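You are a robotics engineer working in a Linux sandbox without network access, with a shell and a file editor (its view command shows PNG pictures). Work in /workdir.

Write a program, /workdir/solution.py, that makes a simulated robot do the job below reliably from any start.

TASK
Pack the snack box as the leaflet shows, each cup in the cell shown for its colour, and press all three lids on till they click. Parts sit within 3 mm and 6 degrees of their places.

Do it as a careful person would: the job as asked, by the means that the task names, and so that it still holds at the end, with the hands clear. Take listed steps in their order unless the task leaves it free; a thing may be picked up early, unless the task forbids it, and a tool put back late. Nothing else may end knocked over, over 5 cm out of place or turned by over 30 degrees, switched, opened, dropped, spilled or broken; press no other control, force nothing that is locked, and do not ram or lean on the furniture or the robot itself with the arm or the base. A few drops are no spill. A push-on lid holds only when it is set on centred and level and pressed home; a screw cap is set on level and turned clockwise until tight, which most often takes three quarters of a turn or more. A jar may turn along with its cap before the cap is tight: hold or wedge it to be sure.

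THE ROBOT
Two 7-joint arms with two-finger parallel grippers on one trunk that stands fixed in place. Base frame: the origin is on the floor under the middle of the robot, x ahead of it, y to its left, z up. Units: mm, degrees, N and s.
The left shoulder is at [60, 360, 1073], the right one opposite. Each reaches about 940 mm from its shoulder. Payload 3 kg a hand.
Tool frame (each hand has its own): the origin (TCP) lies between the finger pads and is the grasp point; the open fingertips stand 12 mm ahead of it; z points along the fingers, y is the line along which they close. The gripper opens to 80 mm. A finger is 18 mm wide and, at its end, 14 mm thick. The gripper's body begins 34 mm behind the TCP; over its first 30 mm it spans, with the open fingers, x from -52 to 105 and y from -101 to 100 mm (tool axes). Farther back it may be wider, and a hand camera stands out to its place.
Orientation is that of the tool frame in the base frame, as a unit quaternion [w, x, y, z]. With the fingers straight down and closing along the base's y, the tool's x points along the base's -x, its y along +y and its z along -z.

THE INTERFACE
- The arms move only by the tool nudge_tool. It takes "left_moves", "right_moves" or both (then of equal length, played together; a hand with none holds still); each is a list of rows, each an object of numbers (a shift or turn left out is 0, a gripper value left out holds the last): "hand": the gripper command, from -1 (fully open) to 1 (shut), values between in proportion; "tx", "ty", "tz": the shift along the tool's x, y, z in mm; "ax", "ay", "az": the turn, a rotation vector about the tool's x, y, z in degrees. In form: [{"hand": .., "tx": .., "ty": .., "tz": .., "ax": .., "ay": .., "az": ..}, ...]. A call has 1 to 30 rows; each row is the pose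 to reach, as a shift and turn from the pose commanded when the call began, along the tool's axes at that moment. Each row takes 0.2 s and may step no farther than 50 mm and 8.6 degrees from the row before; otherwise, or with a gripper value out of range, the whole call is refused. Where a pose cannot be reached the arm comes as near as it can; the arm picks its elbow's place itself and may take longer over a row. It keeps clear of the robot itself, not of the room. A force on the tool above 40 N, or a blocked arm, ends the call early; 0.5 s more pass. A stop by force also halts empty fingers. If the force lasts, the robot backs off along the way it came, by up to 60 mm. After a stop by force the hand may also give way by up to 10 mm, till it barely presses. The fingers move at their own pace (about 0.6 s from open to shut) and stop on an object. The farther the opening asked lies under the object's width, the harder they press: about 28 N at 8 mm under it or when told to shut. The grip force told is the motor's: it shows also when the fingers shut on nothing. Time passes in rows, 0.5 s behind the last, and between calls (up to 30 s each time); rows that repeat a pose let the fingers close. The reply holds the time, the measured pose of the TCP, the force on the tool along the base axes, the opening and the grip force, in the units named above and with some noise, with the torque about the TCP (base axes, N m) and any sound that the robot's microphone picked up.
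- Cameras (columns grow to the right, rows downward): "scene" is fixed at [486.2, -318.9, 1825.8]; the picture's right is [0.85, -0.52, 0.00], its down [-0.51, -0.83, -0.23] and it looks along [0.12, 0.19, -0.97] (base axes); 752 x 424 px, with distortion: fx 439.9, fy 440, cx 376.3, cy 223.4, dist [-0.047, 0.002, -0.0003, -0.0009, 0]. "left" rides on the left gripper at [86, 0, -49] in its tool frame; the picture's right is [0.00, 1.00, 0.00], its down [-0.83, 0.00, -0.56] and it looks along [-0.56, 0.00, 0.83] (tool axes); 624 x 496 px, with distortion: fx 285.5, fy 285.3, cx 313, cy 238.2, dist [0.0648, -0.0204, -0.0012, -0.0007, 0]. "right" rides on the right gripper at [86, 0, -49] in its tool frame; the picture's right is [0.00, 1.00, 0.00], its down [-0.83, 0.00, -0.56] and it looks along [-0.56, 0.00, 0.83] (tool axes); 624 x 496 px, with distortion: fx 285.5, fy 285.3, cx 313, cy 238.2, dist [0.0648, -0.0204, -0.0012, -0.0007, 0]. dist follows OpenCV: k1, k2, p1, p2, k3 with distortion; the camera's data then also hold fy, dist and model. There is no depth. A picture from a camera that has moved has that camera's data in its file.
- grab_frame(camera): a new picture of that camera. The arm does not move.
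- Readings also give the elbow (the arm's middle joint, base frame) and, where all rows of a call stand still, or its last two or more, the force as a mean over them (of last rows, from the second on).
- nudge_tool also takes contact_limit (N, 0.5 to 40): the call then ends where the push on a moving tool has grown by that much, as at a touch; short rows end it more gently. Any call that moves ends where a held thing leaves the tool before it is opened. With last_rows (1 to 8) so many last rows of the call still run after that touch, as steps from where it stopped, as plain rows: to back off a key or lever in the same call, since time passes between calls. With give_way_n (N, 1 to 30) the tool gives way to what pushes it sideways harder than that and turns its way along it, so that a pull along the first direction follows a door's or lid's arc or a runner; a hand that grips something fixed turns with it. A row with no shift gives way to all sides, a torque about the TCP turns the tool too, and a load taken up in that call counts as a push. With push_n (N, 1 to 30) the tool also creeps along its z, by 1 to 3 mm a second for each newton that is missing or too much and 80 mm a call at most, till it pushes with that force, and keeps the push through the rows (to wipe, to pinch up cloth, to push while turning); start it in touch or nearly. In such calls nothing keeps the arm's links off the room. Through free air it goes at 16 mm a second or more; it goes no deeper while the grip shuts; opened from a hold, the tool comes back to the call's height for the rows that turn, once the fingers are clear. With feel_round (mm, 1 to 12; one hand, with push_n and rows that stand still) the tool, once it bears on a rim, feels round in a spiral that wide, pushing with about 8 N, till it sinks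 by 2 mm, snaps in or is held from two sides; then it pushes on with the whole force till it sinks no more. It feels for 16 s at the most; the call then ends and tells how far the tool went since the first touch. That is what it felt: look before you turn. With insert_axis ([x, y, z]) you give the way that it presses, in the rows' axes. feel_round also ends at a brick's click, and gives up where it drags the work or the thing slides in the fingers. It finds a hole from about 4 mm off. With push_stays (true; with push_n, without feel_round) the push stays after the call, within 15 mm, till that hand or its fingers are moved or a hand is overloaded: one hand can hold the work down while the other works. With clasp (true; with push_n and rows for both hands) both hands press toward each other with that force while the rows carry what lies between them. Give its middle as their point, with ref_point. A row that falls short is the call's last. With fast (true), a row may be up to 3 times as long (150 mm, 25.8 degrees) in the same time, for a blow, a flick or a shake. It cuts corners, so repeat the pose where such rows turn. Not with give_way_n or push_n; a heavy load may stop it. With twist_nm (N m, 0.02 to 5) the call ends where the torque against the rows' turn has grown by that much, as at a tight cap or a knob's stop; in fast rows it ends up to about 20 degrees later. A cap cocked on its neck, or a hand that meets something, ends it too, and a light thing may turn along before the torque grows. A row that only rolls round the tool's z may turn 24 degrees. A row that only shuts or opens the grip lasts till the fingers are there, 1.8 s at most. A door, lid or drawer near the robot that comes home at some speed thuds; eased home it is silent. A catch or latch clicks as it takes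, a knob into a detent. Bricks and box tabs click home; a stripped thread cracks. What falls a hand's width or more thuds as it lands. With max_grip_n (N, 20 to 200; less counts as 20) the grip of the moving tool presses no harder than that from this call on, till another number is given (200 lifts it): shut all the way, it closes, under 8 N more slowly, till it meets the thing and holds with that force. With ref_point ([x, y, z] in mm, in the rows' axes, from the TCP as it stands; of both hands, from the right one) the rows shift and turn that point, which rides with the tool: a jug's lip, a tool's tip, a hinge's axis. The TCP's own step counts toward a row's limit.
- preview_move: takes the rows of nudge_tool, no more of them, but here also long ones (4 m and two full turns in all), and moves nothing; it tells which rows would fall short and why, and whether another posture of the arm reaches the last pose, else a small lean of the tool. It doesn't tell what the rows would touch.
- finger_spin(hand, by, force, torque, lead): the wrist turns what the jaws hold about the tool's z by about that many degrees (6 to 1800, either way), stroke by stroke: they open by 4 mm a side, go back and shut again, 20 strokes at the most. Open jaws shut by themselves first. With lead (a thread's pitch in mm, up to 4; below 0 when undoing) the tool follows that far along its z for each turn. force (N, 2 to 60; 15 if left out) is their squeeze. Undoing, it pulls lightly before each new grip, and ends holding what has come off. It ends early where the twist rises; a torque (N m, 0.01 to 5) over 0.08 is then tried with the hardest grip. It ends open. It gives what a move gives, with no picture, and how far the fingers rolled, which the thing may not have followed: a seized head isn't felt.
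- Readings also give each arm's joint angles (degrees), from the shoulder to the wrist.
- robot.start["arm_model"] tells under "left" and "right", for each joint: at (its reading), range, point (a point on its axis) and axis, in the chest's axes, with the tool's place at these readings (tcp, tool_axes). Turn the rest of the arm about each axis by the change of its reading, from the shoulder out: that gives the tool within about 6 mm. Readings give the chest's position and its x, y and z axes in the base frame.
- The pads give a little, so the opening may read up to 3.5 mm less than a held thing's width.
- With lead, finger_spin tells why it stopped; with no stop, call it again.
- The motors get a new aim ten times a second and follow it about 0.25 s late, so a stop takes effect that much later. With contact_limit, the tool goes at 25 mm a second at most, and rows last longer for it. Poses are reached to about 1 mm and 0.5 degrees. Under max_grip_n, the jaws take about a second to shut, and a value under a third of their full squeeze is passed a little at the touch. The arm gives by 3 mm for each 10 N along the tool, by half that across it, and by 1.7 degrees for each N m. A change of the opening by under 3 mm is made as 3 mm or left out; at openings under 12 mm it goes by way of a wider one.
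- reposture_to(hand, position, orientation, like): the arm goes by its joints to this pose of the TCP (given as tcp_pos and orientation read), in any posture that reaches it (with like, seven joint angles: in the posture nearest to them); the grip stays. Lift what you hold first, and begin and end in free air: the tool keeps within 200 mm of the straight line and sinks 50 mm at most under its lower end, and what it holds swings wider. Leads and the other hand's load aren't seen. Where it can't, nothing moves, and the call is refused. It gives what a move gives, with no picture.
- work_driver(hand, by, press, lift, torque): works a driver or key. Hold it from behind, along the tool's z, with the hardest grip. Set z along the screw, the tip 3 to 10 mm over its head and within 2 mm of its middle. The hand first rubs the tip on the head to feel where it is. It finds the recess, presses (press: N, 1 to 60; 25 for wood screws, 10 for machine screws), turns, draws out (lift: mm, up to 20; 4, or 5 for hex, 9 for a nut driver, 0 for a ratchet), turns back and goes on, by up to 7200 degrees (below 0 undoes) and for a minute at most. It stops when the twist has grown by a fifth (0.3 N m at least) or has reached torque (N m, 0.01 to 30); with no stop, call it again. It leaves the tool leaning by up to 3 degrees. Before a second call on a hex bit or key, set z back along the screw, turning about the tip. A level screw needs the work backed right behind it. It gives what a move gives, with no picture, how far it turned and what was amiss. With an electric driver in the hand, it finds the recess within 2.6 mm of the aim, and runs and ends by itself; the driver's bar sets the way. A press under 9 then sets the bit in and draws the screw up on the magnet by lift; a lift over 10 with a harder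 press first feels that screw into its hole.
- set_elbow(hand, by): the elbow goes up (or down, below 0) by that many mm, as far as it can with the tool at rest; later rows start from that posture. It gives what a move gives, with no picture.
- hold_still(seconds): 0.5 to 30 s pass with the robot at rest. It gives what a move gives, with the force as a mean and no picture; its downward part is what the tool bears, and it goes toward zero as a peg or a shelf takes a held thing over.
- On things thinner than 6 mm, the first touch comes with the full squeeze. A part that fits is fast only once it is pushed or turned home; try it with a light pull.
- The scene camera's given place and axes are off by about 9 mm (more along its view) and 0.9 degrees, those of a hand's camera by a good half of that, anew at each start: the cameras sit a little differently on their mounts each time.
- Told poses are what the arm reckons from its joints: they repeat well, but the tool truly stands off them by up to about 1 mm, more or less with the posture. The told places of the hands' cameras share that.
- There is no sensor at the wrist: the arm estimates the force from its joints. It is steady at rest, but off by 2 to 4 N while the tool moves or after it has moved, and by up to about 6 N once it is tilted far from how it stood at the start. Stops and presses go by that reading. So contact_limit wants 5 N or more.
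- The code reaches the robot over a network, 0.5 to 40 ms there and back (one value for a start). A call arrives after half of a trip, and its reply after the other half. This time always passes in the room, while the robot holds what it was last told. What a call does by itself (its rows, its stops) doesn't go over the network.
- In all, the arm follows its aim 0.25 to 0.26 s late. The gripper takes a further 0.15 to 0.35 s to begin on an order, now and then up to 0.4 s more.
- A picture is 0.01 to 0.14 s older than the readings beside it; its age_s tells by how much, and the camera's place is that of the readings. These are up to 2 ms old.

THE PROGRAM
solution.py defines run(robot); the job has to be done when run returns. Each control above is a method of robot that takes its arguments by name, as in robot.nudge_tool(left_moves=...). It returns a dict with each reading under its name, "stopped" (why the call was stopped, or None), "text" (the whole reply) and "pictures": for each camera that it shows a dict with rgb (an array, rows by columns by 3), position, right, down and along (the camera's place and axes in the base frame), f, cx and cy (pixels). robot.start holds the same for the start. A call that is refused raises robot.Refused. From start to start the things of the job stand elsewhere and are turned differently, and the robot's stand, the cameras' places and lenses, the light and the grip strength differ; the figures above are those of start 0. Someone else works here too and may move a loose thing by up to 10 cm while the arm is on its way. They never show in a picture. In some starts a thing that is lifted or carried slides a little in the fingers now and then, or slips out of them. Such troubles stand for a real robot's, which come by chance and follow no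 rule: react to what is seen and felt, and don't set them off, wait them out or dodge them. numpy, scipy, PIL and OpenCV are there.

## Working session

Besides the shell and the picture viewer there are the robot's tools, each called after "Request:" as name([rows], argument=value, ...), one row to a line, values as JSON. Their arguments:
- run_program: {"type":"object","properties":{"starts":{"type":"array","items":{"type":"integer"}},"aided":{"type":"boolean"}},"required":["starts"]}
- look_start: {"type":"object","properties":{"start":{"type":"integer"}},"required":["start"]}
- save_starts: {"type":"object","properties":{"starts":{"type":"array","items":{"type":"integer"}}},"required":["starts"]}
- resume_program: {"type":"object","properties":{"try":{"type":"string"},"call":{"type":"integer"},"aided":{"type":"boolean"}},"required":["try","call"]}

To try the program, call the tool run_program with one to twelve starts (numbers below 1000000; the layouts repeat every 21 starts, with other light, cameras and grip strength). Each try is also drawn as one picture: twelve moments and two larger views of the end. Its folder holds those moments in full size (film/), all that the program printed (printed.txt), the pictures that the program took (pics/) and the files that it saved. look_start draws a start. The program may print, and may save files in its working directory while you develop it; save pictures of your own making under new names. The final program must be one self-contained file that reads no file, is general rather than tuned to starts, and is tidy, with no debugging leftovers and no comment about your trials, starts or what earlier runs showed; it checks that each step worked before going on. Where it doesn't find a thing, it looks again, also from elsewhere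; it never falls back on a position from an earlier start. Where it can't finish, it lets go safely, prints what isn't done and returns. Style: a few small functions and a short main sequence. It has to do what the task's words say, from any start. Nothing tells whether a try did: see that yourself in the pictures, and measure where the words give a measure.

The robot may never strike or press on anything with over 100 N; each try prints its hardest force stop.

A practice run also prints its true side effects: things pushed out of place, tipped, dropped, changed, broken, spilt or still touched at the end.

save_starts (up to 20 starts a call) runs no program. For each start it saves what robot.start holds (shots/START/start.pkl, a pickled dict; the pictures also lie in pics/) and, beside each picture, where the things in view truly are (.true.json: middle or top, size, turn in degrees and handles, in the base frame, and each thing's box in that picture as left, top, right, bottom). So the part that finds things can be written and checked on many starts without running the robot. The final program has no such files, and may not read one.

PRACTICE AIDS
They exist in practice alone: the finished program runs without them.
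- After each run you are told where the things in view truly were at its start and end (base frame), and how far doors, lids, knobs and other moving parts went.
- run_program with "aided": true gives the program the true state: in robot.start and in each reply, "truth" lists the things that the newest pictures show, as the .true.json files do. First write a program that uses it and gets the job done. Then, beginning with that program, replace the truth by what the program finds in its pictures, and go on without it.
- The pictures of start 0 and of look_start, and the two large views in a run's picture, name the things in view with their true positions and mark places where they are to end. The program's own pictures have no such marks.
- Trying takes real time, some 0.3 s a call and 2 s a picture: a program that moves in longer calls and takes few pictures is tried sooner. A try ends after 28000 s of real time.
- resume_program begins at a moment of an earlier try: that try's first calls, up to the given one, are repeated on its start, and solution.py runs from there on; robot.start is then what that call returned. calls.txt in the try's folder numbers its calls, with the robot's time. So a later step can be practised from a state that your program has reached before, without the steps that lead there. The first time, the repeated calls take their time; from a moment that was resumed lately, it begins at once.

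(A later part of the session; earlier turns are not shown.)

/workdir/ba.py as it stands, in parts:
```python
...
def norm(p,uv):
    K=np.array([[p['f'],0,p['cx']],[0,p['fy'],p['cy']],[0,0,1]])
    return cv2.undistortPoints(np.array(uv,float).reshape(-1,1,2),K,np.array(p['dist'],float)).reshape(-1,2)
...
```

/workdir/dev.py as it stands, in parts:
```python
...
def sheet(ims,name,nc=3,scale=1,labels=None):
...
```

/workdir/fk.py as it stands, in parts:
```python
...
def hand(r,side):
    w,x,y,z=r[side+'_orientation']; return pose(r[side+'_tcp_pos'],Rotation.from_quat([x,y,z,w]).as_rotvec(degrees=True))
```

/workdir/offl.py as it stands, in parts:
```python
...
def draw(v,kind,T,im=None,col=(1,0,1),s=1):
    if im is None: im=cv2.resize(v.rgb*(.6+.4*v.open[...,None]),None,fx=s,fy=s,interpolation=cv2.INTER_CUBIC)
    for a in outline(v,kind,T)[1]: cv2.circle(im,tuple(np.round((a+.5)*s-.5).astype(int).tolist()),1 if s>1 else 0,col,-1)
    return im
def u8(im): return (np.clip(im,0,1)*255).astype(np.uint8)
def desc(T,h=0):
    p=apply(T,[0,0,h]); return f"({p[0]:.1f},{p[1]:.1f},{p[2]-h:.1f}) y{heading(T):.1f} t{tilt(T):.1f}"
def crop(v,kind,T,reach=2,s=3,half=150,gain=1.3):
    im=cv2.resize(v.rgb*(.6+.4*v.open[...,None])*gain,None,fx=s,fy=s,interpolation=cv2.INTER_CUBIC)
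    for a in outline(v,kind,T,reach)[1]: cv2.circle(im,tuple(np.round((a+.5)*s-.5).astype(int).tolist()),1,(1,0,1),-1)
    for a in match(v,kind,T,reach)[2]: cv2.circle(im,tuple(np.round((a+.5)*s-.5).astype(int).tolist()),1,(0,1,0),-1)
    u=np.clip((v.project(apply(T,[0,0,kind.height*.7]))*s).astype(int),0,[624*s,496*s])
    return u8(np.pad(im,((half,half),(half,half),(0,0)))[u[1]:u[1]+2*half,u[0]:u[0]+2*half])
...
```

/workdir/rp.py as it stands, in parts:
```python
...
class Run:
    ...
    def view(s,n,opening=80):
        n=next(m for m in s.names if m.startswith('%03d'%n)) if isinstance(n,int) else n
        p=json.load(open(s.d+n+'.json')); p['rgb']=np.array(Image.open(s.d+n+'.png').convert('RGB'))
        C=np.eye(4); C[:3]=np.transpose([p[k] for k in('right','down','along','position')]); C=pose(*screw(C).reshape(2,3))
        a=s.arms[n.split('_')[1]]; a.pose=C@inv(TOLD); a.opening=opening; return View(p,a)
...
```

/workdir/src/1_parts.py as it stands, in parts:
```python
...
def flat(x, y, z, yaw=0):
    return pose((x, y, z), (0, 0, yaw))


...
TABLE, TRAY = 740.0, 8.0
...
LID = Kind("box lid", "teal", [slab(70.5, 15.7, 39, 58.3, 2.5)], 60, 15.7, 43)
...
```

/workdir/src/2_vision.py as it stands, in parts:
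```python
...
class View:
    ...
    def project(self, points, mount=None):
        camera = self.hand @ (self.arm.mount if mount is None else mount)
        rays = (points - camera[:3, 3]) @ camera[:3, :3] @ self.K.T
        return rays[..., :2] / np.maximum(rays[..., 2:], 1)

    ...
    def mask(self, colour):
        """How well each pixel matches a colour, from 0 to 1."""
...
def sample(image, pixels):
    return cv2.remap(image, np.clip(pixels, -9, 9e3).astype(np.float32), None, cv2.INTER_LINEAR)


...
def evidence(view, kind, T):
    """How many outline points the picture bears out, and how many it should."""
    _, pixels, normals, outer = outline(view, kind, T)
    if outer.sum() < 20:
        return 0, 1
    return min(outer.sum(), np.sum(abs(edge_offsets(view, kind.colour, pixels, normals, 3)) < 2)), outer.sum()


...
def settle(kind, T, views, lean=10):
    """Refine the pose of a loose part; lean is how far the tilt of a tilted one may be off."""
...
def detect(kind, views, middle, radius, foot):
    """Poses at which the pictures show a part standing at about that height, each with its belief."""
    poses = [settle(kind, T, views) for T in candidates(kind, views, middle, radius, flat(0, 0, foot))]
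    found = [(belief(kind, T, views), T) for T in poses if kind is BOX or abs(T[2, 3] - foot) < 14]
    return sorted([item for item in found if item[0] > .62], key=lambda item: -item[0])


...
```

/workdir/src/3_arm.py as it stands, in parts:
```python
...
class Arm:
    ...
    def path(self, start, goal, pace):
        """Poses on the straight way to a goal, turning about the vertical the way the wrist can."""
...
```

View /workdir/tmp/a.jpg

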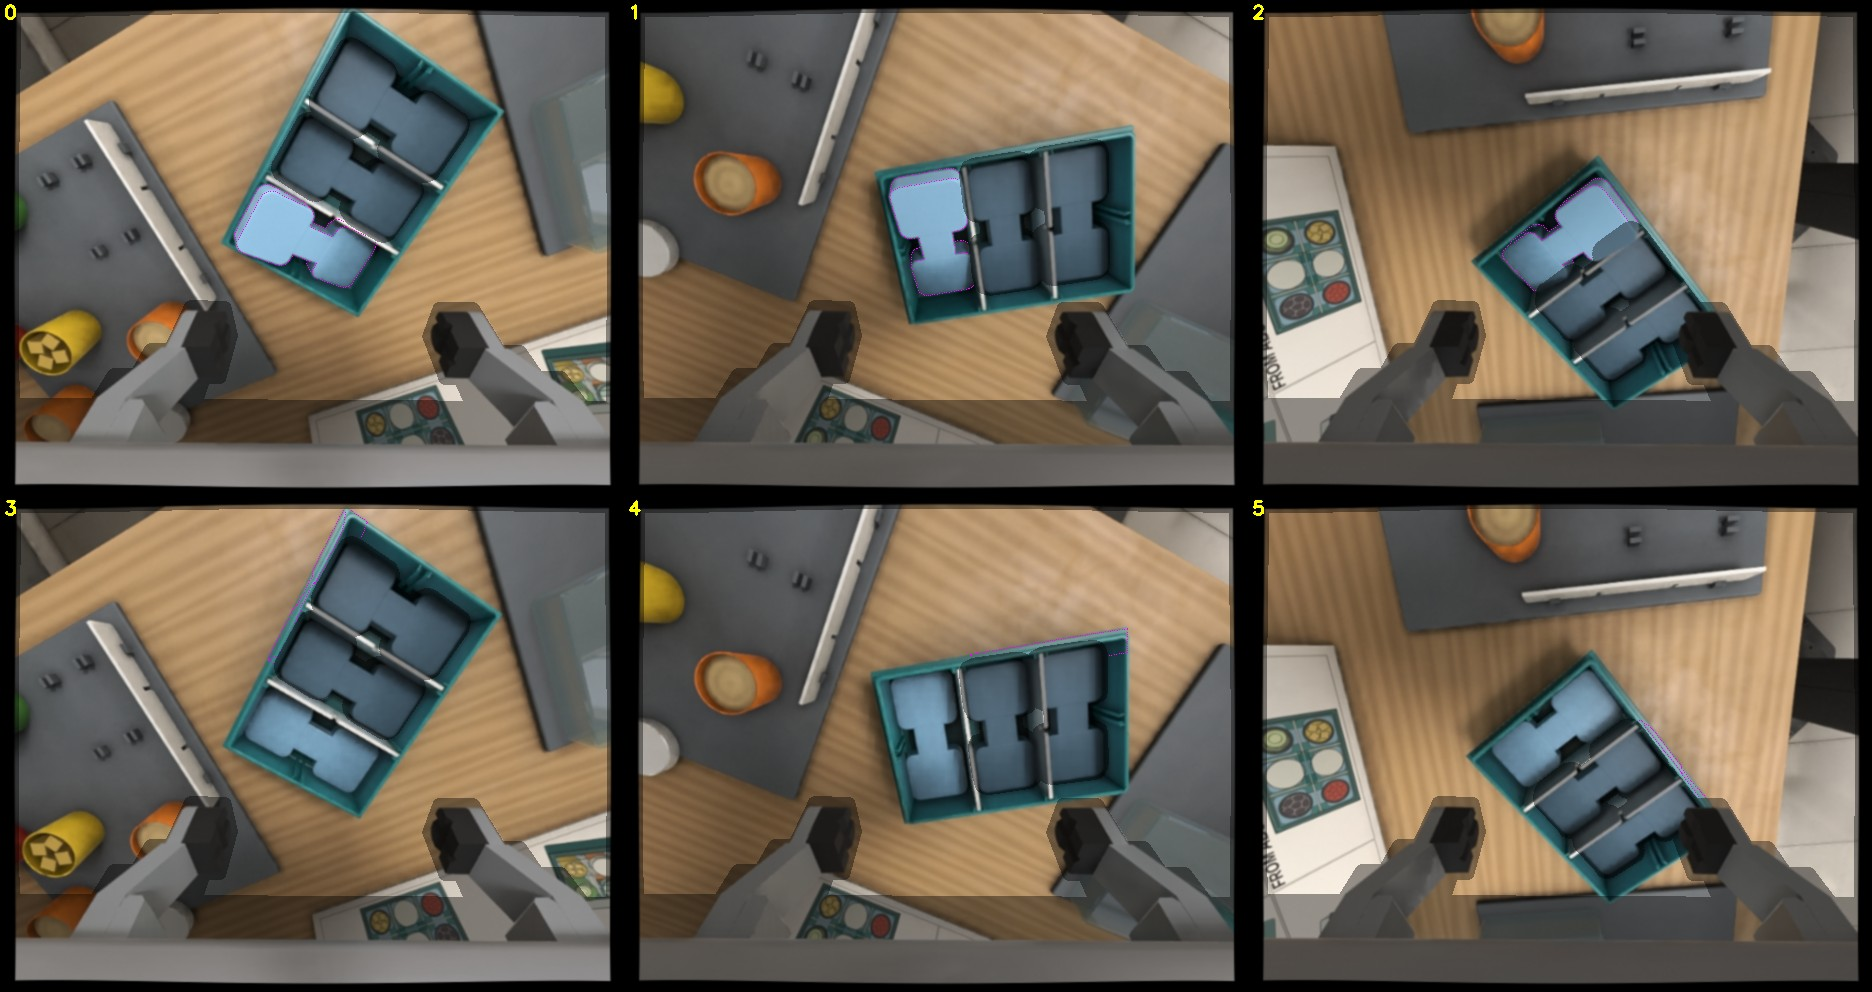

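View /workdir/tmp/b.jpg

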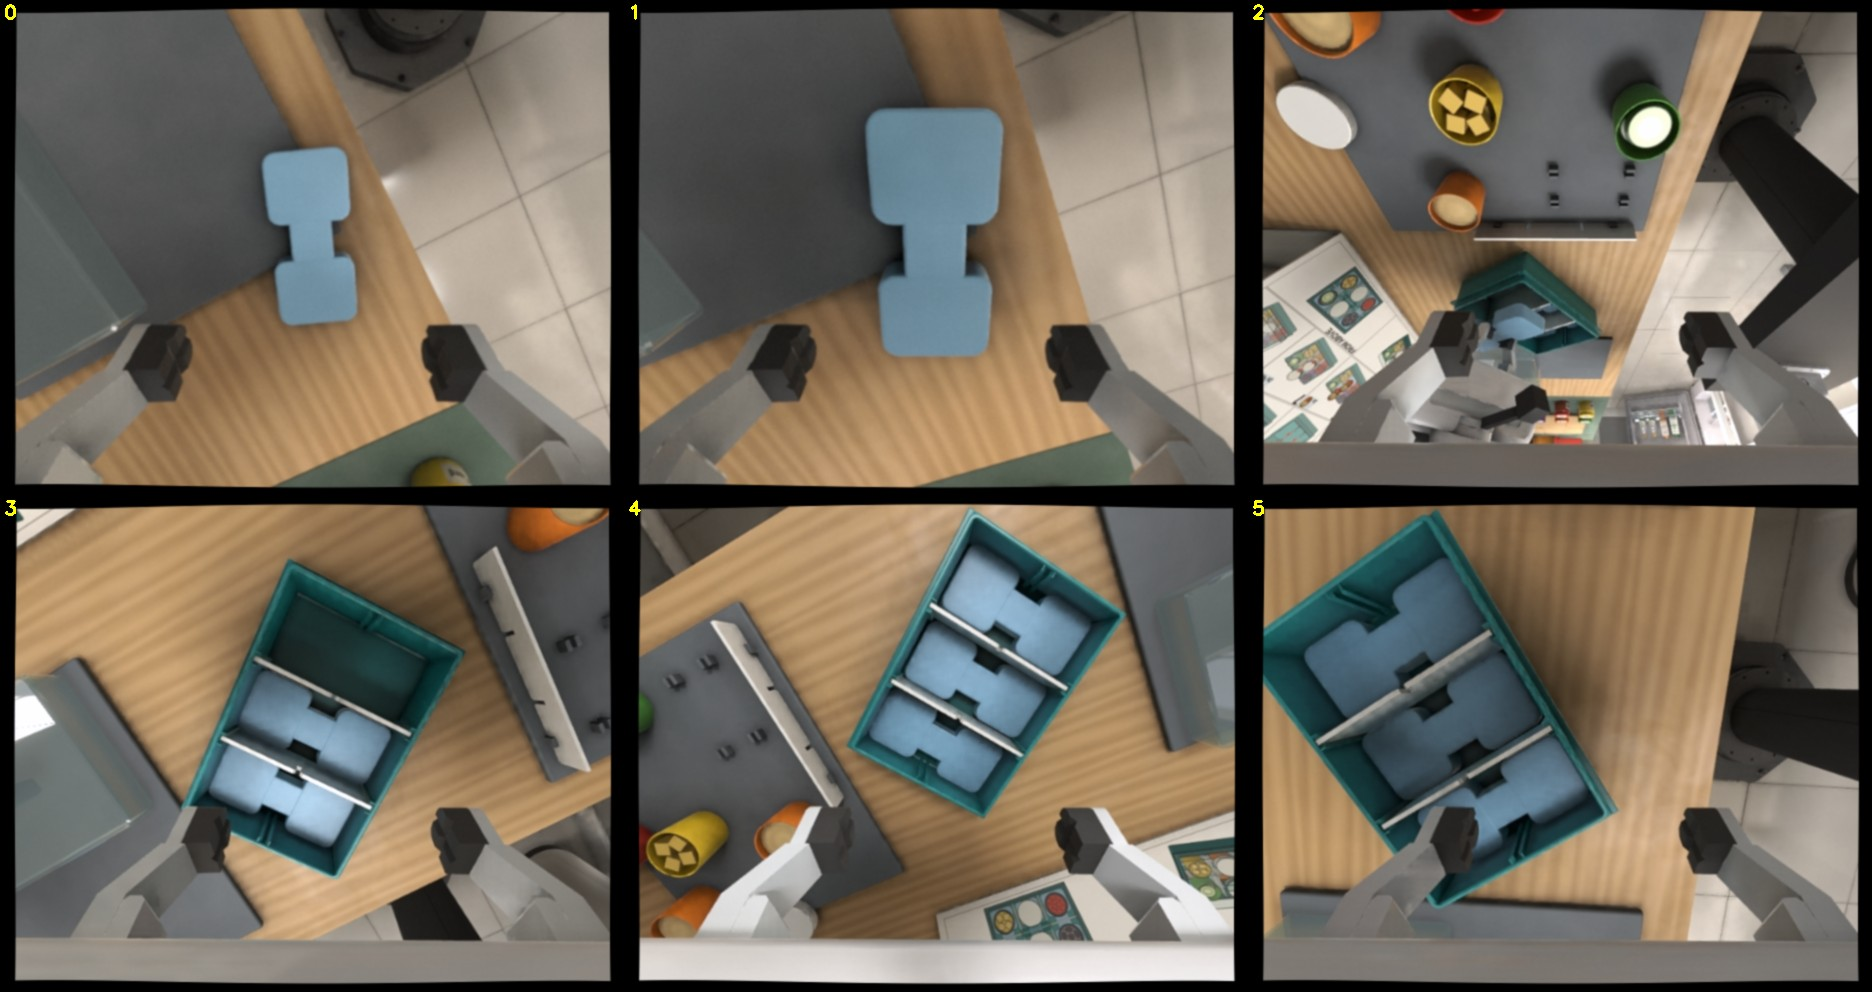

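```bash
cd /workdir && ls runs | tail -50 | tr '\n' ' '; cat > t31.py <<'E'
from rp import *
import sys
runs=sorted(glob.glob('runs/029*')+glob.glob('runs/028_start41')+glob.glob('runs/026_start6[3-9]')+glob.glob('runs/026_start7*'))
ims=[];L=[]
for d in runs:
    r=Run(os.path.basename(d)); vs=[r.view(n) for n in r.names[:9]]
    x,y=np.meshgrid(np.arange(1300,250,-3.),np.arange(750,-750,-3.),indexing='ij'); g=np.dstack([x,y,0*x+TABLE])
    best=np.zeros(x.shape+(3,),np.float32); sc=np.full(x.shape,1e9)
    for v in vs:
        p=v.project(g); ok=sample(v.open,p)>.99; c=(v.hand@v.arm.mount)[:3,3]; dd=np.where(ok,norm(g-c,axis=2),1e9)
        m=dd<sc; best[m]=sample(v.rgb,p)[m]; sc=np.minimum(sc,dd)
    im=u8(best)
    for X in range(400,1300,200): cv2.line(im,(0,(1300-X)//3),(12,(1300-X)//3),(255,0,0)); cv2.putText(im,str(X),(14,(1300-X)//3+4),0,.4,(255,0,0))
    cv2.line(im,(250,0),(250,350),(255,0,0))
    ims.append(im); L.append(d[-2:])
sheet(ims[:12],'a.jpg',4,labels=L[:12]); sheet(ims[12:],'b.jpg',4,labels=L[12:])
E
python3 t31.py
```

```text
022_start52 022_start53 022_start54 022_start55 023_start44 023_start45 024_start46 024_start47 024_start48 024_start49 024_start50 024_start51 024_start52 024_start53 024_start54 024_start55 024_start56 024_start57 025_start58 025_start59 026_start20 026_start60 026_start61 026_start63 026_start64 026_start65 026_start66 026_start67 026_start68 026_start69 026_start70 026_start71 027_start48 027_start52 027_start60 027_start66 028_start41 028_start62 029_start72 029_start73 029_start74 029_start75 029_start76 029_start77 029_start78 029_start79 029_start80 029_start81 029_start82 029_start84 
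```

View /workdir/tmp/a.jpg

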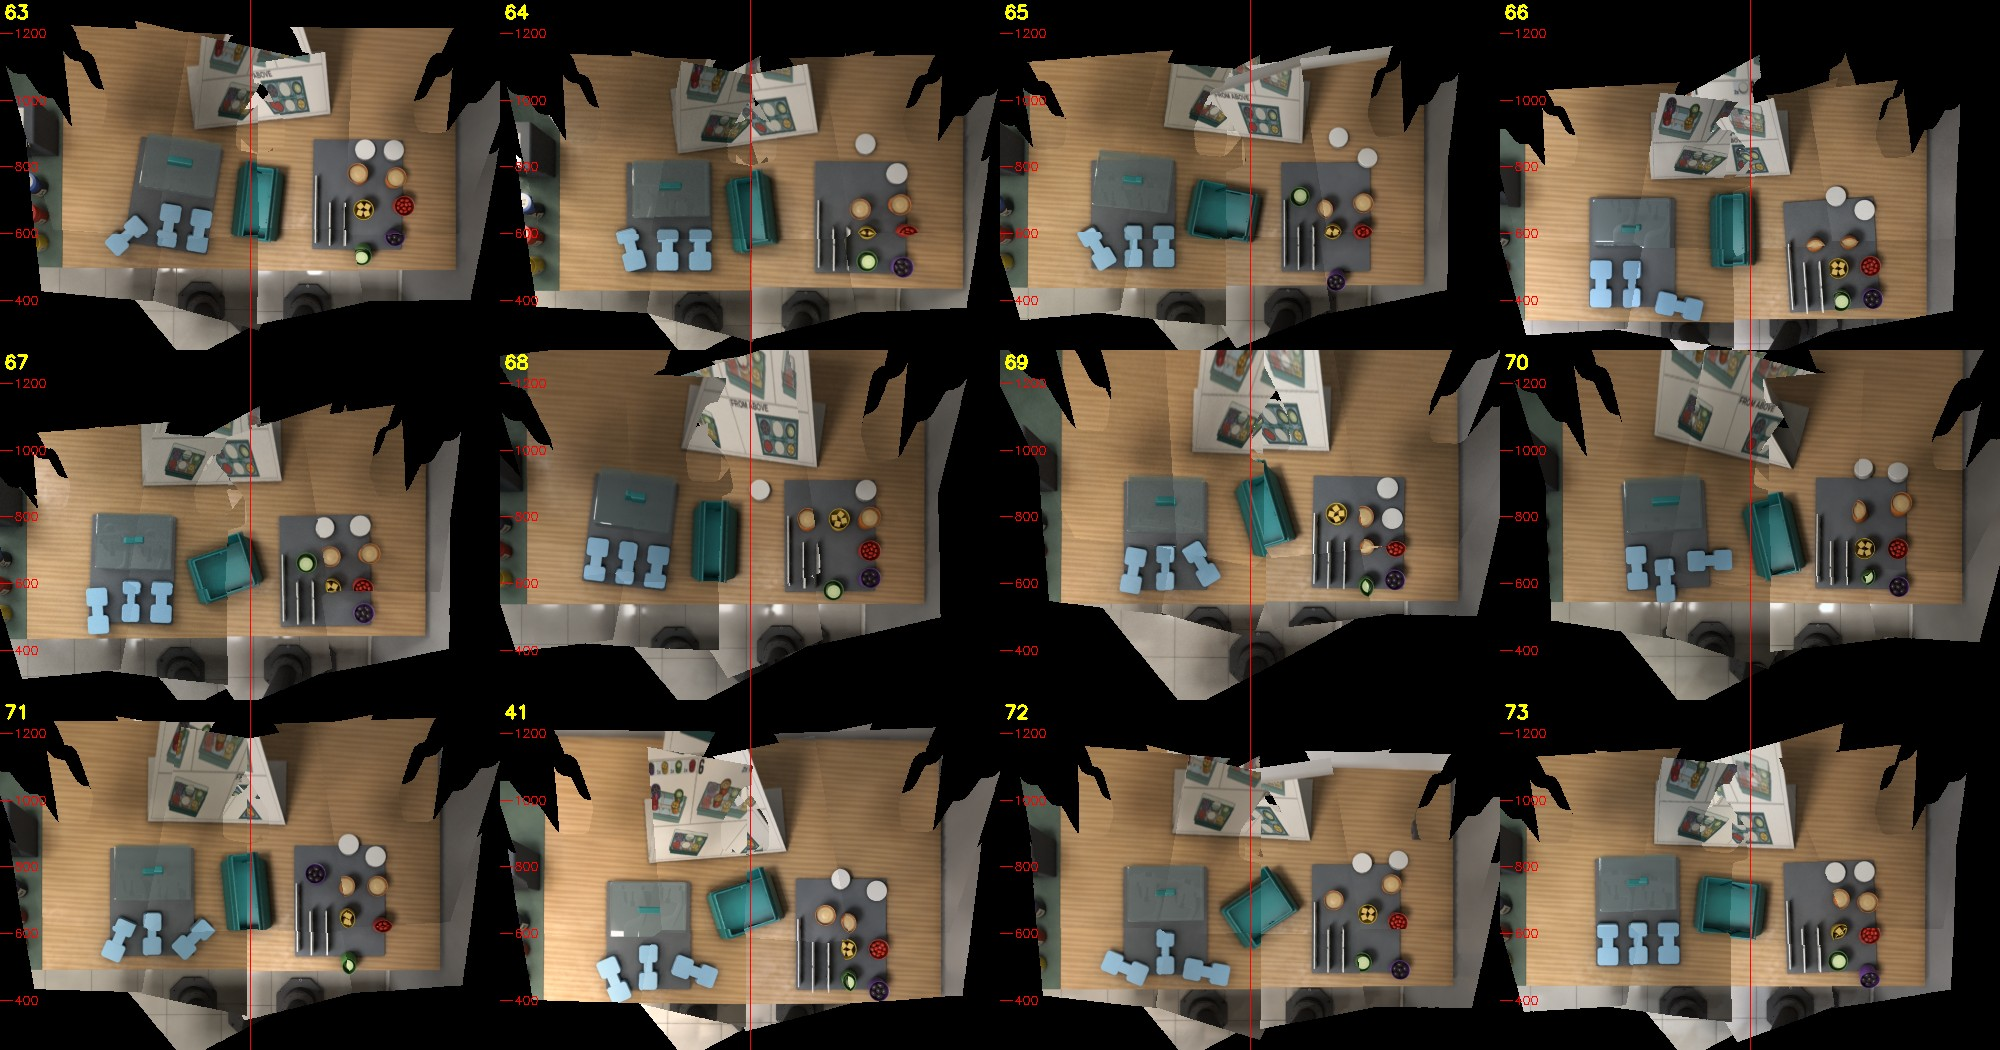

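View /workdir/tmp/b.jpg

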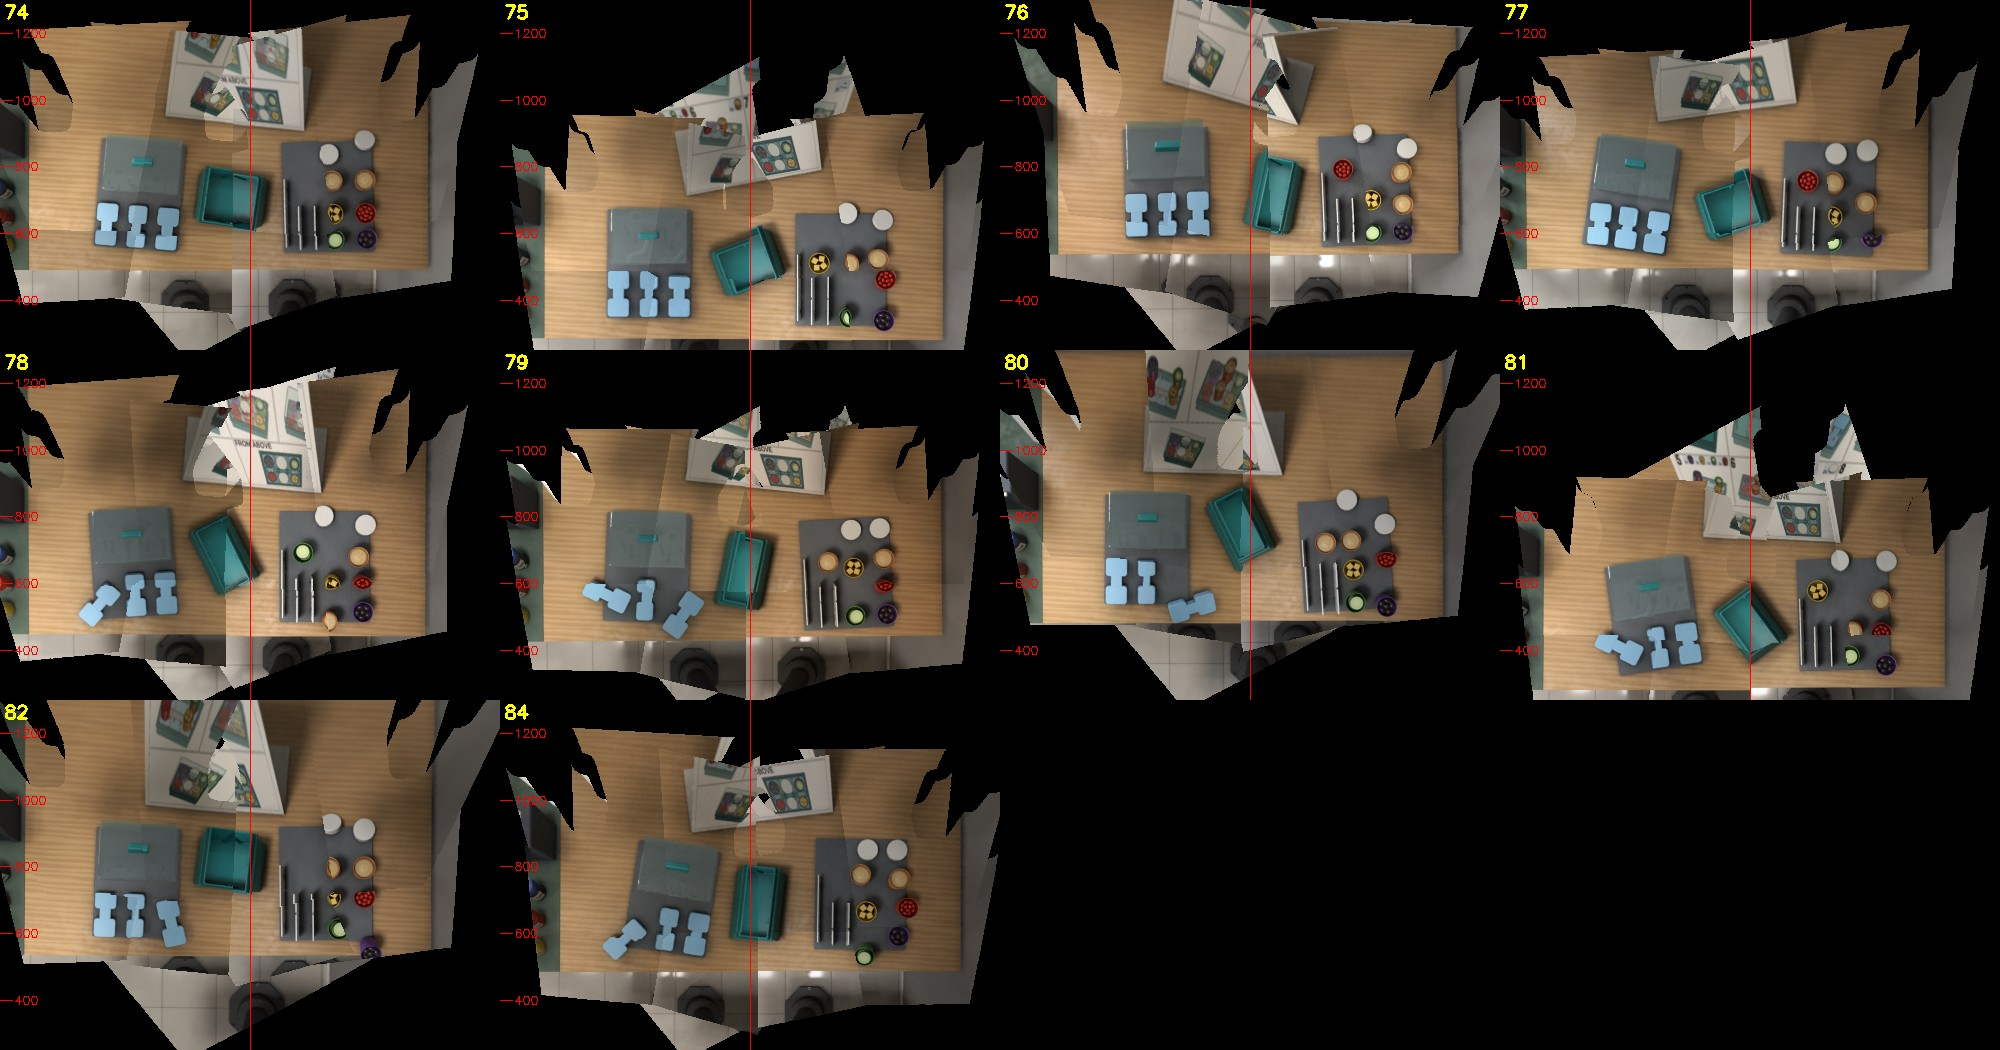

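```bash
cd /workdir && cat > t32.py <<'E'
from rp import *
ims=[];L=[]
for run,lid in (('028_start41',(675,305)),('029_start75',(593,307)),('029_start76',(831,251)),('029_start78',(734,356)),('029_start82',(836,336))):
    r=Run(run); ns=[n for n in r.names if 'left' in n]
    last=[n for n in ns if int(n[:3])>int(r.names[-1][:3])-75]
    print(run,last)
    for n in last[:9]:
        v=r.view(n); f=detect(LID,[v],lid,170,TABLE+TRAY)
        print('  ',n,[(round(s,2),desc(T)) for s,T in f[:1]])
    for n in last[:4]:
        ims.append(u8(draw(r.view(n),LID,flat(*lid,748,90)))); L.append(run[-2:]+' '+n)
sheet(ims,'a.jpg',4,.6,labels=L)
E
python3 t32.py
```

```text
028_start41 ['490_left', '493_left', '496_left', '498_left', '500_left', '502_left', '504_left', '506_left', '527_left']
   490_left []
   493_left []
   496_left [(np.float64(0.87), '(675.5,303.9,747.9) y-91.2 t0.0')]
   498_left [(np.float64(1.0), '(674.5,304.3,747.8) y-91.1 t0.0')]
   500_left [(np.float64(1.0), '(672.9,306.2,748.0) y-90.5 t0.0')]
   502_left []
   504_left [(np.float64(0.88), '(673.0,305.6,747.9) y-90.8 t0.0')]
   506_left [(np.float64(0.94), '(673.1,304.5,746.8) y-90.8 t0.0')]
   527_left []
029_start75 ['468_left', '471_left', '474_left', '476_left', '478_left', '480_left', '482_left', '484_left', '514_left']
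   468_left []
   471_left [(np.float64(0.73), '(591.5,311.3,747.8) y-90.0 t0.0')]
   474_left [(np.float64(1.0), '(593.9,302.1,747.9) y-90.5 t0.0')]
   476_left [(np.float64(1.0), '(590.4,303.4,747.8) y-90.5 t0.0')]
   478_left [(np.float64(1.0), '(588.1,308.2,748.0) y-90.4 t0.0')]
   480_left []
   482_left [(np.float64(1.0), '(588.2,307.4,747.8) y-90.4 t0.0')]
   484_left [(np.float64(1.0), '(589.0,308.5,747.3) y-90.4 t0.0')]
   514_left []
029_start76 ['493_left', '495_left', '497_left', '499_left', '501_left', '503_left', '506_left', '508_left', '510_left', '532_left']
   493_left []
   495_left [(np.float64(1.0), '(829.6,249.7,747.9) y-88.5 t0.0')]
   497_left [(np.float64(0.99), '(747.4,265.9,748.8) y-88.5 t0.0')]
   499_left [(np.float64(0.91), '(748.0,268.1,748.0) y-88.3 t0.0')]
   501_left [(np.float64(1.0), '(748.9,267.4,747.9) y-88.4 t0.0')]
   503_left [(np.float64(1.0), '(749.5,266.0,747.9) y-88.5 t0.0')]
   506_left []
   508_left [(np.float64(1.0), '(750.2,265.5,747.9) y-88.3 t0.0')]
   510_left [(np.float64(1.0), '(749.5,265.6,748.6) y-88.3 t0.0')]
029_start78 ['503_left', '505_left', '508_left', '510_left', '512_left', '514_left', '517_left', '519_left', '549_left']
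   503_left []
   505_left []
   508_left [(np.float64(0.84), '(736.3,357.0,748.0) y-86.2 t0.0')]
   510_left [(np.float64(0.69), '(737.4,356.8,747.8) y-86.4 t0.0')]
   512_left [(np.float64(0.95), '(735.6,357.1,748.0) y-86.0 t0.0')]
   514_left []
   517_left []
   519_left [(np.float64(0.81), '(735.5,351.6,747.5) y-86.6 t0.0')]
   549_left []
029_start82 ['513_left', '515_left', '518_left', '520_left', '522_left', '524_left', '526_left', '528_left', '530_left', '532_left', '534_left', '537_left', '539_left', '541_left', '561_left']
   513_left []
   515_left [(np.float64(0.98), '(839.8,337.0,748.0) y-92.5 t0.0')]
   518_left [(np.float64(1.0), '(833.4,335.2,747.9) y87.6 t0.0')]
   520_left [(np.float64(1.0), '(833.8,337.9,747.9) y-92.8 t0.0')]
   522_left [(np.float64(1.0), '(836.7,339.3,748.0) y-92.6 t0.0')]
   524_left []
   526_left [(np.float64(0.81), '(839.6,337.1,748.1) y-92.6 t0.0')]
   528_left [(np.float64(0.93), '(839.1,339.3,748.0) y-92.6 t0.0')]
   530_left [(np.float64(0.99), '(833.0,335.1,747.9) y87.6 t0.0')]
```

```bash
cd /workdir && cat > t33.py <<'E'
from rp import *
ims=[];L=[]
for run,lid,ns in (('028_start41',(675,305,748,90),(493,504)),('029_start75',(593,307,748,90),(471,482)),('029_start78',(734,356,748,94),(505,517)),('029_start82',(836,336,748,88),(515,526,539))):
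    r=Run(run)
    for n in ns:
        v=r.view(n); v.arm.calibrated=True; v=r.view(n)
        T=settle(LID,flat(*lid),[v],.5); print(run,n,desc(T),evidence(v,LID,T))
        c=crop(v,LID,T,3,4,220); ims.append(c); L.append(f'{run[-2:]} {n}')
        v.rgb=np.dstack([v.mask('teal')]*3)/1.3; ims.append(crop(v,LID,T,3,4,220)); L.append('')
sheet(ims,'a.jpg',6,.75,labels=L)
E
python3 t33.py
```

```text
028_start41 493 (673.5,305.7,747.9) y89.3 t0.0 (np.int64(50), np.int64(97))
028_start41 504 (673.0,305.6,747.9) y89.2 t0.0 (np.int64(86), np.int64(98))
029_start75 471 (591.5,311.3,747.8) y90.0 t0.0 (np.int64(69), np.int64(93))
029_start75 482 (588.2,307.4,747.8) y89.7 t0.0 (np.int64(96), np.int64(96))
029_start78 505 (734.8,352.8,748.0) y94.4 t0.0 (np.int64(47), np.int64(99))
029_start78 517 (735.8,352.9,747.9) y93.9 t0.0 (np.int64(61), np.int64(99))
029_start82 515 (839.8,337.0,748.0) y87.5 t0.0 (np.int64(91), np.int64(93))
029_start82 526 (839.6,337.1,748.1) y87.4 t0.0 (np.int64(77), np.int64(95))
029_start82 539 (839.7,337.1,748.1) y87.5 t0.0 (np.int64(64), np.int64(95))
```

View /workdir/tmp/a.jpg

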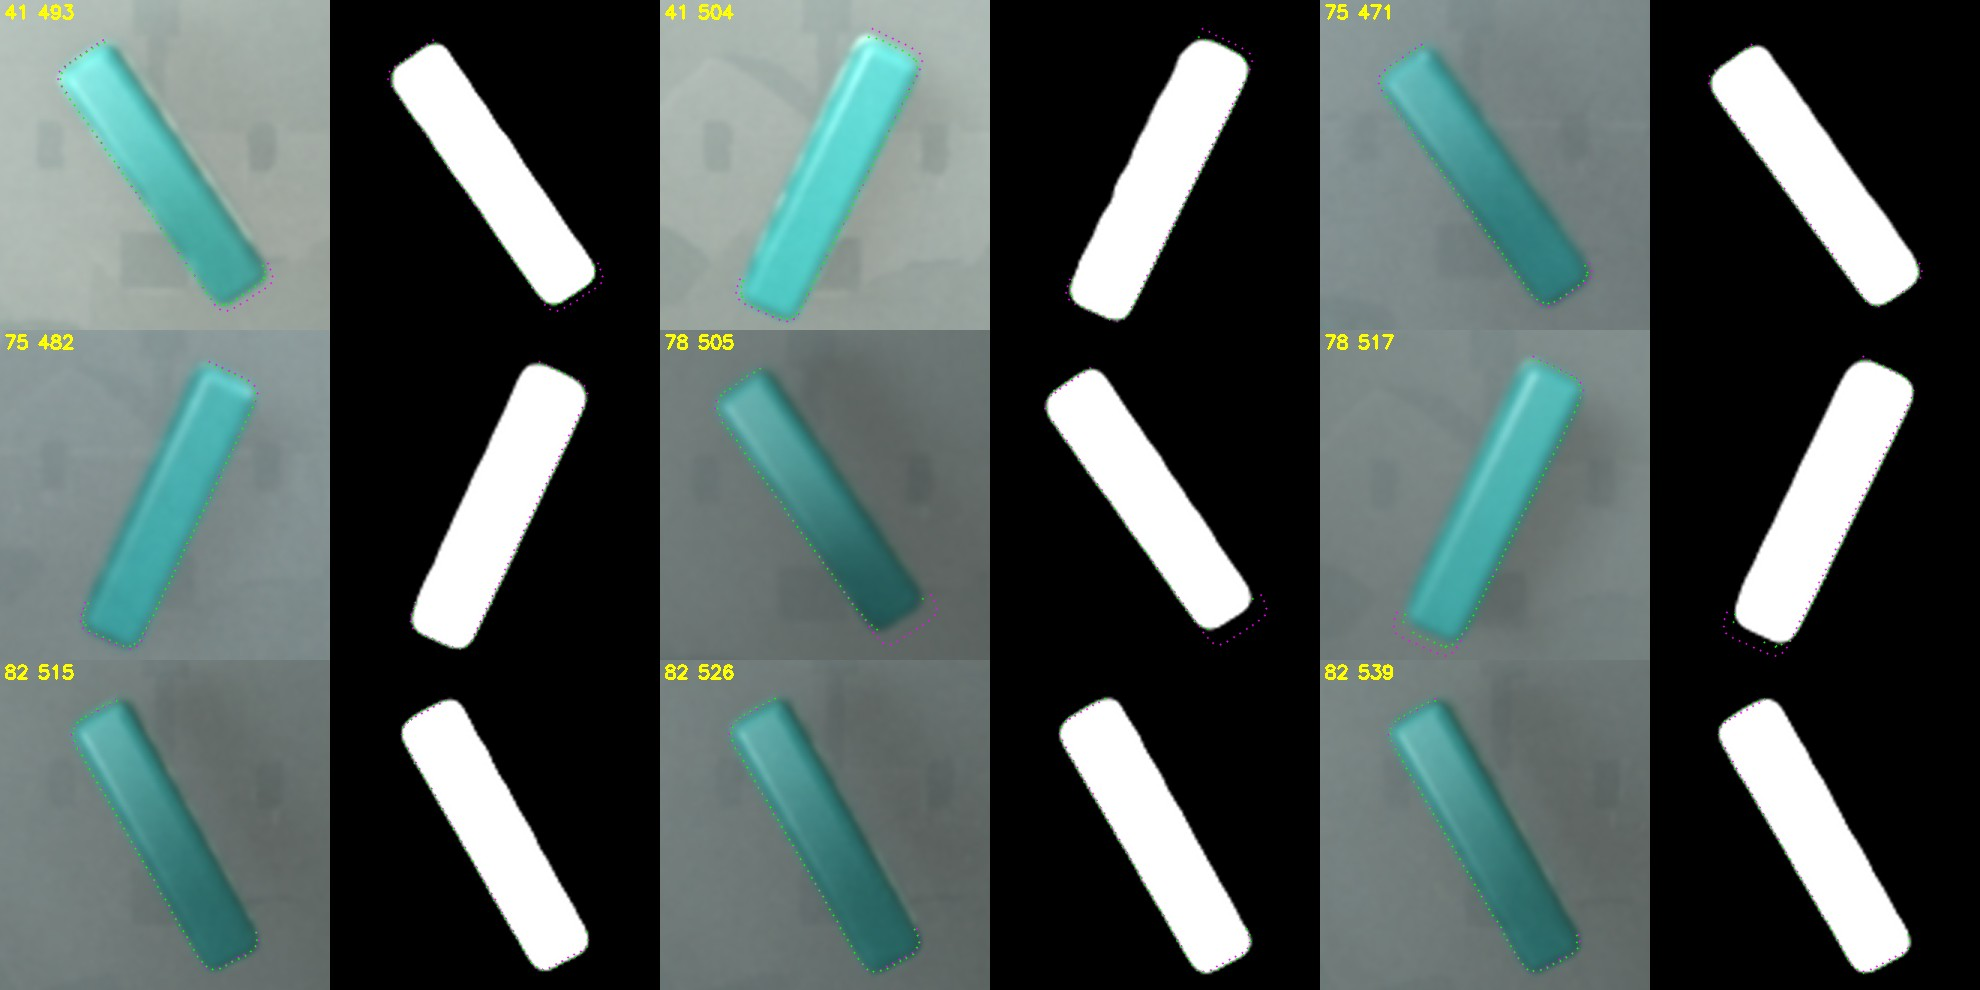

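```bash
cd /workdir && grep -h "box lid (" runs/02[2-4]*/printed.txt | grep -v search | sed -E 's/^\[[0-9]+\] n[0-9]+ //; s/\| true-est/e/' | cut -c1-170 | head -80; grep -n "note(" src/*.py | cut -c1-150
```

```text
locate box lid (750.3,355.9,747.2) y83.7 t0.0 sup [0.85] off [ 0.5 -0.6 -0.2  0.  -0.   0.2] e [-0.3 -0.9  0.8] y84.0 t0
pick box lid (749.8,354.6,746.3) y-96.4 t0.0 sup [0.83, 1.0] e [0.2 0.4 1.7] y84.0 t0
after box lid (632.4,54.4,784.8) y-101.9 t0.0 sup [0.99] off [ 0.1  0.4 -0.2 -0.   0.   0.5] e [ 0.6 -0.4  0.2] y78.0 t0
locate box lid (624.9,355.5,747.2) y-89.8 t0.0 sup [0.63] off [ 0.8  0.7 -0.1 -0.   0.   0.2] e [ 0.1 -0.5  0.8] y-90.0 t0
pick box lid (624.8,354.7,746.5) y-89.8 t0.0 sup [0.6, 1.0] e [0.2 0.3 1.5] y-90.0 t0
after box lid (604.4,58.7,784.8) y-178.4 t0.0 sup [0.95] off [-0.1  0.4 -0.2 -0.   0.  -0.2] e [ 0.6 -0.7  0.2] y2.0 t0
locate box lid (725.3,352.1,747.9) y-92.3 t0.0 sup [0.72] off [-0.6  1.1 -0.2 -0.   0.  -0. ] e [-0.3 -0.1  0.1] y-92.0 t0
pick box lid (725.0,350.9,746.6) y-92.4 t0.0 sup [0.78, 1.0] e [-0.   1.1  1.4] y-92.0 t0
after box lid (639.7,81.2,784.8) y-71.4 t0.0 sup [0.98] off [-0.1 -0.2 -0.2  0.   0.   0.3] e [ 0.3 -0.2  0.2] y-71.0 t0
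locate box lid (833.9,353.3,747.0) y83.1 t0.0 sup [0.88] off [ 1.1 -1.  -0.2  0.  -0.   0.2] e [ 0.1 -0.3  1. ] y-97.0 t0
pick box lid (833.6,352.2,746.2) y-97.0 t0.0 sup [0.88, 0.99] e [0.4 0.8 1.8] y-97.0 t0
after box lid (667.5,4.8,784.8) y-2.0 t0.0 sup [0.98] off [ 0.5  0.4 -0.2 -0.   0.   0.4] e [-0.5 -0.9  0.2] y-2.0 t0
locate box lid (825.5,255.6,747.1) y-89.7 t0.0 sup [0.96] off [ 0.6  0.9 -0.2 -0.   0.  -0. ] e [-0.5 -0.6  0.9] y-90.0 t0
pick box lid (824.9,254.0,746.1) y-89.5 t0.0 sup [0.9, 1.0] e [0.1 1.  1.9] y-90.0 t0
after box lid (665.1,1.3,784.8) y-163.8 t0.0 sup [0.98] off [-0.2  0.4 -0.2 -0.  -0.   0. ] e [-0.1 -0.2  0.2] y16.0 t0
locate box lid (821.2,259.1,747.1) y-86.3 t0.0 sup [1.0] off [-0.5  0.4 -0.2 -0.   0.   0.3] e [-0.2 -1.1  0.9] y-87.0 t0
pick box lid (821.1,257.8,746.4) y-86.3 t0.0 sup [1.0, 1.0] e [-0.1  0.2  1.6] y-87.0 t0
after box lid (664.1,-18.9,784.8) y-165.7 t0.0 sup [0.97] off [-0.2 -0.1 -0.2  0.  -0.   0.2] e [-0.1 -1.1 -0.8] y14.0 t0
locate box lid (773.0,292.4,746.9) y-90.1 t0.0 sup [0.99] off [ 0.6  0.7 -0.2 -0.  -0.  -0. ] e [-0.  -0.4  1.1] y-90.0 t0
pick box lid (773.0,292.4,746.8) y-90.1 t0.0 sup [0.99, 0.0] e [-72.   -3.4   1.2] y-89.0 t0
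stray box lid (688.8,289.0,744.2) y91.1 t0.0 sup [0.89, 1.0, 1.0] e [ 0.2 -0.   3.8] y-89.0 t0
locate box lid (689.6,288.6,744.1) y91.1 t0.0 sup [1.0] off [-0.4 -0.8 -0.1 -0.   0.   0.1] e [-0.6  0.4  3.9] y-89.0 t0
pick box lid (689.3,286.6,744.9) y-88.9 t0.0 sup [0.82, 1.0] e [-0.3  2.4  3.1] y-89.0 t0
after box lid (660.9,6.9,784.8) y-174.3 t0.0 sup [1.0] off [-0.7  0.2 -0.2 -0.  -0.  -0. ] e [ 0.1 -0.9  0.2] y6.0 t0
locate box lid (726.2,256.7,747.5) y-89.6 t0.0 sup [0.59] off [ 0.8  1.8 -0.2 -0.   0.  -0.1] e [-1.2 -1.7  0.5] y-90.0 t0
stray box lid (725.3,256.3,745.5) y-89.8 t0.0 sup [1.0, 1.0, 1.0] e [-0.3 -1.3  2.5] y-90.0 t0
locate box lid (724.8,256.4,745.3) y-89.7 t0.0 sup [0.99] off [-0.2 -0.5 -0.2 -0.  -0.   0.1] e [ 0.2 -1.4  2.7] y-90.0 t0
pick box lid (725.2,254.3,744.8) y-90.0 t0.0 sup [0.84, 1.0] e [-0.2  0.7  3.2] y-90.0 t0
stray box lid (732.2,255.7,745.4) y-89.7 t6.9 sup [0.95, 1.0, 1.0] e [-3.6 -0.7  2.8] y-90.0 t0
locate box lid (731.7,255.5,745.4) y-89.9 t6.7 sup [1.0] off [ 0.2 -0.5 -0.  -0.2 -0.  -0.2] e [-3.2 -0.5  2.8] y-90.0 t0
pick box lid (731.2,254.1,745.4) y-89.7 t5.7 sup [0.9, 0.94] e [-3.3  0.9  2.8] y-90.0 t0
after box lid (643.2,-41.0,784.8) y-56.1 t0.0 sup [1.0] off [-0.3 -0.1 -0.2  0.  -0.   0.1] e [-1.2 -1.   0.2] y-56.0 t0
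locate box lid (741.5,337.1,747.6) y-89.3 t0.0 sup [0.56] off [ 0.2  1.1 -0.2 -0.   0.  -0. ] e [ 0.5 -1.1  0.4] y-89.0 t0
stray box lid (741.6,337.2,743.9) y90.7 t0.0 sup [1.0, 1.0, 1.0] e [ 0.4 -1.2  4.1] y-89.0 t0
locate box lid (741.2,336.9,743.7) y90.6 t0.0 sup [1.0] off [-0.2  0.4 -0.1  0.  -0.  -0.1] e [ 0.8 -0.9  4.3] y-89.0 t0
pick box lid (741.3,334.6,744.0) y-89.4 t0.0 sup [0.79, 0.95] e [0.7 1.4 4. ] y-89.0 t0
after box lid (644.8,38.8,784.8) y-95.5 t0.0 sup [0.99] off [-0.2  0.5 -0.2 -0.  -0.  -0.3] e [ 0.2 -1.8  0.2] y-96.0 t0
locate box lid (794.7,330.2,746.6) y85.8 t0.0 sup [0.6] off [-0.  -0.8 -0.2  0.  -0.   0.2] e [ 0.3 -0.2  1.4] y-95.0 t0
stray box lid (794.6,330.5,744.9) y85.6 t0.0 sup [1.0, 1.0, 1.0] e [ 0.4 -0.5  3.1] y-95.0 t0
locate box lid (794.2,330.3,744.7) y85.6 t0.0 sup [0.99] off [-0.2  0.4 -0.2  0.  -0.   0. ] e [ 0.8 -0.3  3.3] y-95.0 t0
pick box lid (794.3,328.0,744.4) y-94.5 t0.0 sup [0.81, 1.0] e [0.7 2.  3.6] y-95.0 t0
after box lid (637.5,40.6,784.8) y-98.3 t0.0 sup [1.0] off [-0.3  0.6 -0.2 -0.  -0.  -0.3] e [ 0.5 -0.6  0.2] y-99.0 t0
locate box lid (593.9,307.4,747.6) y-90.1 t0.0 sup [0.95] off [ 1.4  1.4 -0.2 -0.   0.   0.2] e [-0.9 -0.4  0.4] y-90.0 t0
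pick box lid (593.6,306.4,746.6) y-90.2 t0.0 sup [0.87, 0.98] e [-0.6  0.6  1.4] y-90.0 t0
after box lid (523.7,13.1,784.8) y-69.3 t0.0 sup [0.99] off [-0.1 -0.5 -0.2  0.  -0.  -0. ] e [ 0.4 -0.1  0.2] y-69.0 t0
locate box lid (830.5,251.7,747.1) y-88.3 t0.0 sup [1.0] off [-0.4  0.7 -0.2 -0.   0.   0.3] e [ 0.5 -0.7  0.9] y-89.0 t0
pick box lid (830.5,250.9,746.6) y-88.5 t0.0 sup [0.97, 0.97] e [0.5 0.1 1.4] y-89.0 t0
after box lid (668.4,1.9,784.8) y-12.3 t0.0 sup [0.99] off [-0.3  0.2 -0.2 -0.  -0.  -0.1] e [ 0.6 -0.9  0.2] y-12.0 t0
locate box lid (782.2,344.9,747.5) y81.3 t0.0 sup [0.83] off [ 0.3 -0.8 -0.2  0.  -0.  -0.2] e [-0.2  0.1  0.5] y-99.0 t0
pick box lid (781.8,343.8,746.4) y-98.7 t0.0 sup [0.91, 0.98] e [0.2 1.2 1.6] y-99.0 t0
after box lid (663.3,37.2,784.8) y-71.9 t0.0 sup [1.0] off [-0.4  0.  -0.2 -0.  -0.   0.3] e [ 0.7 -0.2  0.2] y-72.0 t0
locate box lid (735.1,356.4,747.4) y-86.3 t0.0 sup [0.99] off [ 0.6  1.2 -0.2 -0.   0.  -0. ] e [-1.1 -0.4  0.6] y-86.0 t0
pick box lid (734.8,355.3,746.4) y-86.1 t0.0 sup [0.89, 0.99] e [-0.8  0.7  1.6] y-86.0 t0
after box lid (627.4,61.7,784.7) y-153.1 t0.0 sup [0.98] off [-0.4  0.7 -0.3 -0.  -0.  -0.1] e [-0.4 -0.7  0.3] y27.0 t0
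src/4_table.py:40:    note("box", BOX, T, [view], bench.box)
src/4_table.py:56:            note("found", BOX, bench.box, [view])
src/4_table.py:75:        note("calib", BOX, box, views)
src/4_table.py:100:    note("loose", [(k.name, desc(T)) for k, T in bench.loose])
src/4_table.py:173:    note("bring", desc(bench.box), overreach(bench, bench.box), desc(goal), overreach(bench, goal))
src/5_grasp.py:90:    note("grasp", choice[0], round(np.degrees(np.arcsin(choice[1][0][2, 0]))), round(cost(choice)))
src/6_job.py:34:    note("search", kind, flat(*middle[:2], TABLE), views)
src/6_job.py:53:        note("stray", kind, T, views)
src/6_job.py:80:        note("locate", kind, T, [view], guess)
src/6_job.py:96:    note("pick", kind, T, views)
src/6_job.py:125:    note("lifted", kind, lifted, [view], giver.pose @ inv(side))
src/6_job.py:177:    note("drag", round(effort), way[1])
src/6_job.py:189:    note("plan", round(cost))
src/6_job.py:240:    note("short by", touched, screw(inv(way[-1]) @ arm.pose))
src/6_job.py:288:            note("press", force, arm.clicked, arm.pose[2, 3] - T[2, 3])
src/6_job.py:311:    note("after", kind, T, [view], bench.box @ step.slot)
src/6_job.py:344:        note("centring", step.error)
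src/9_dev.py:8:def note(what, *a):
```

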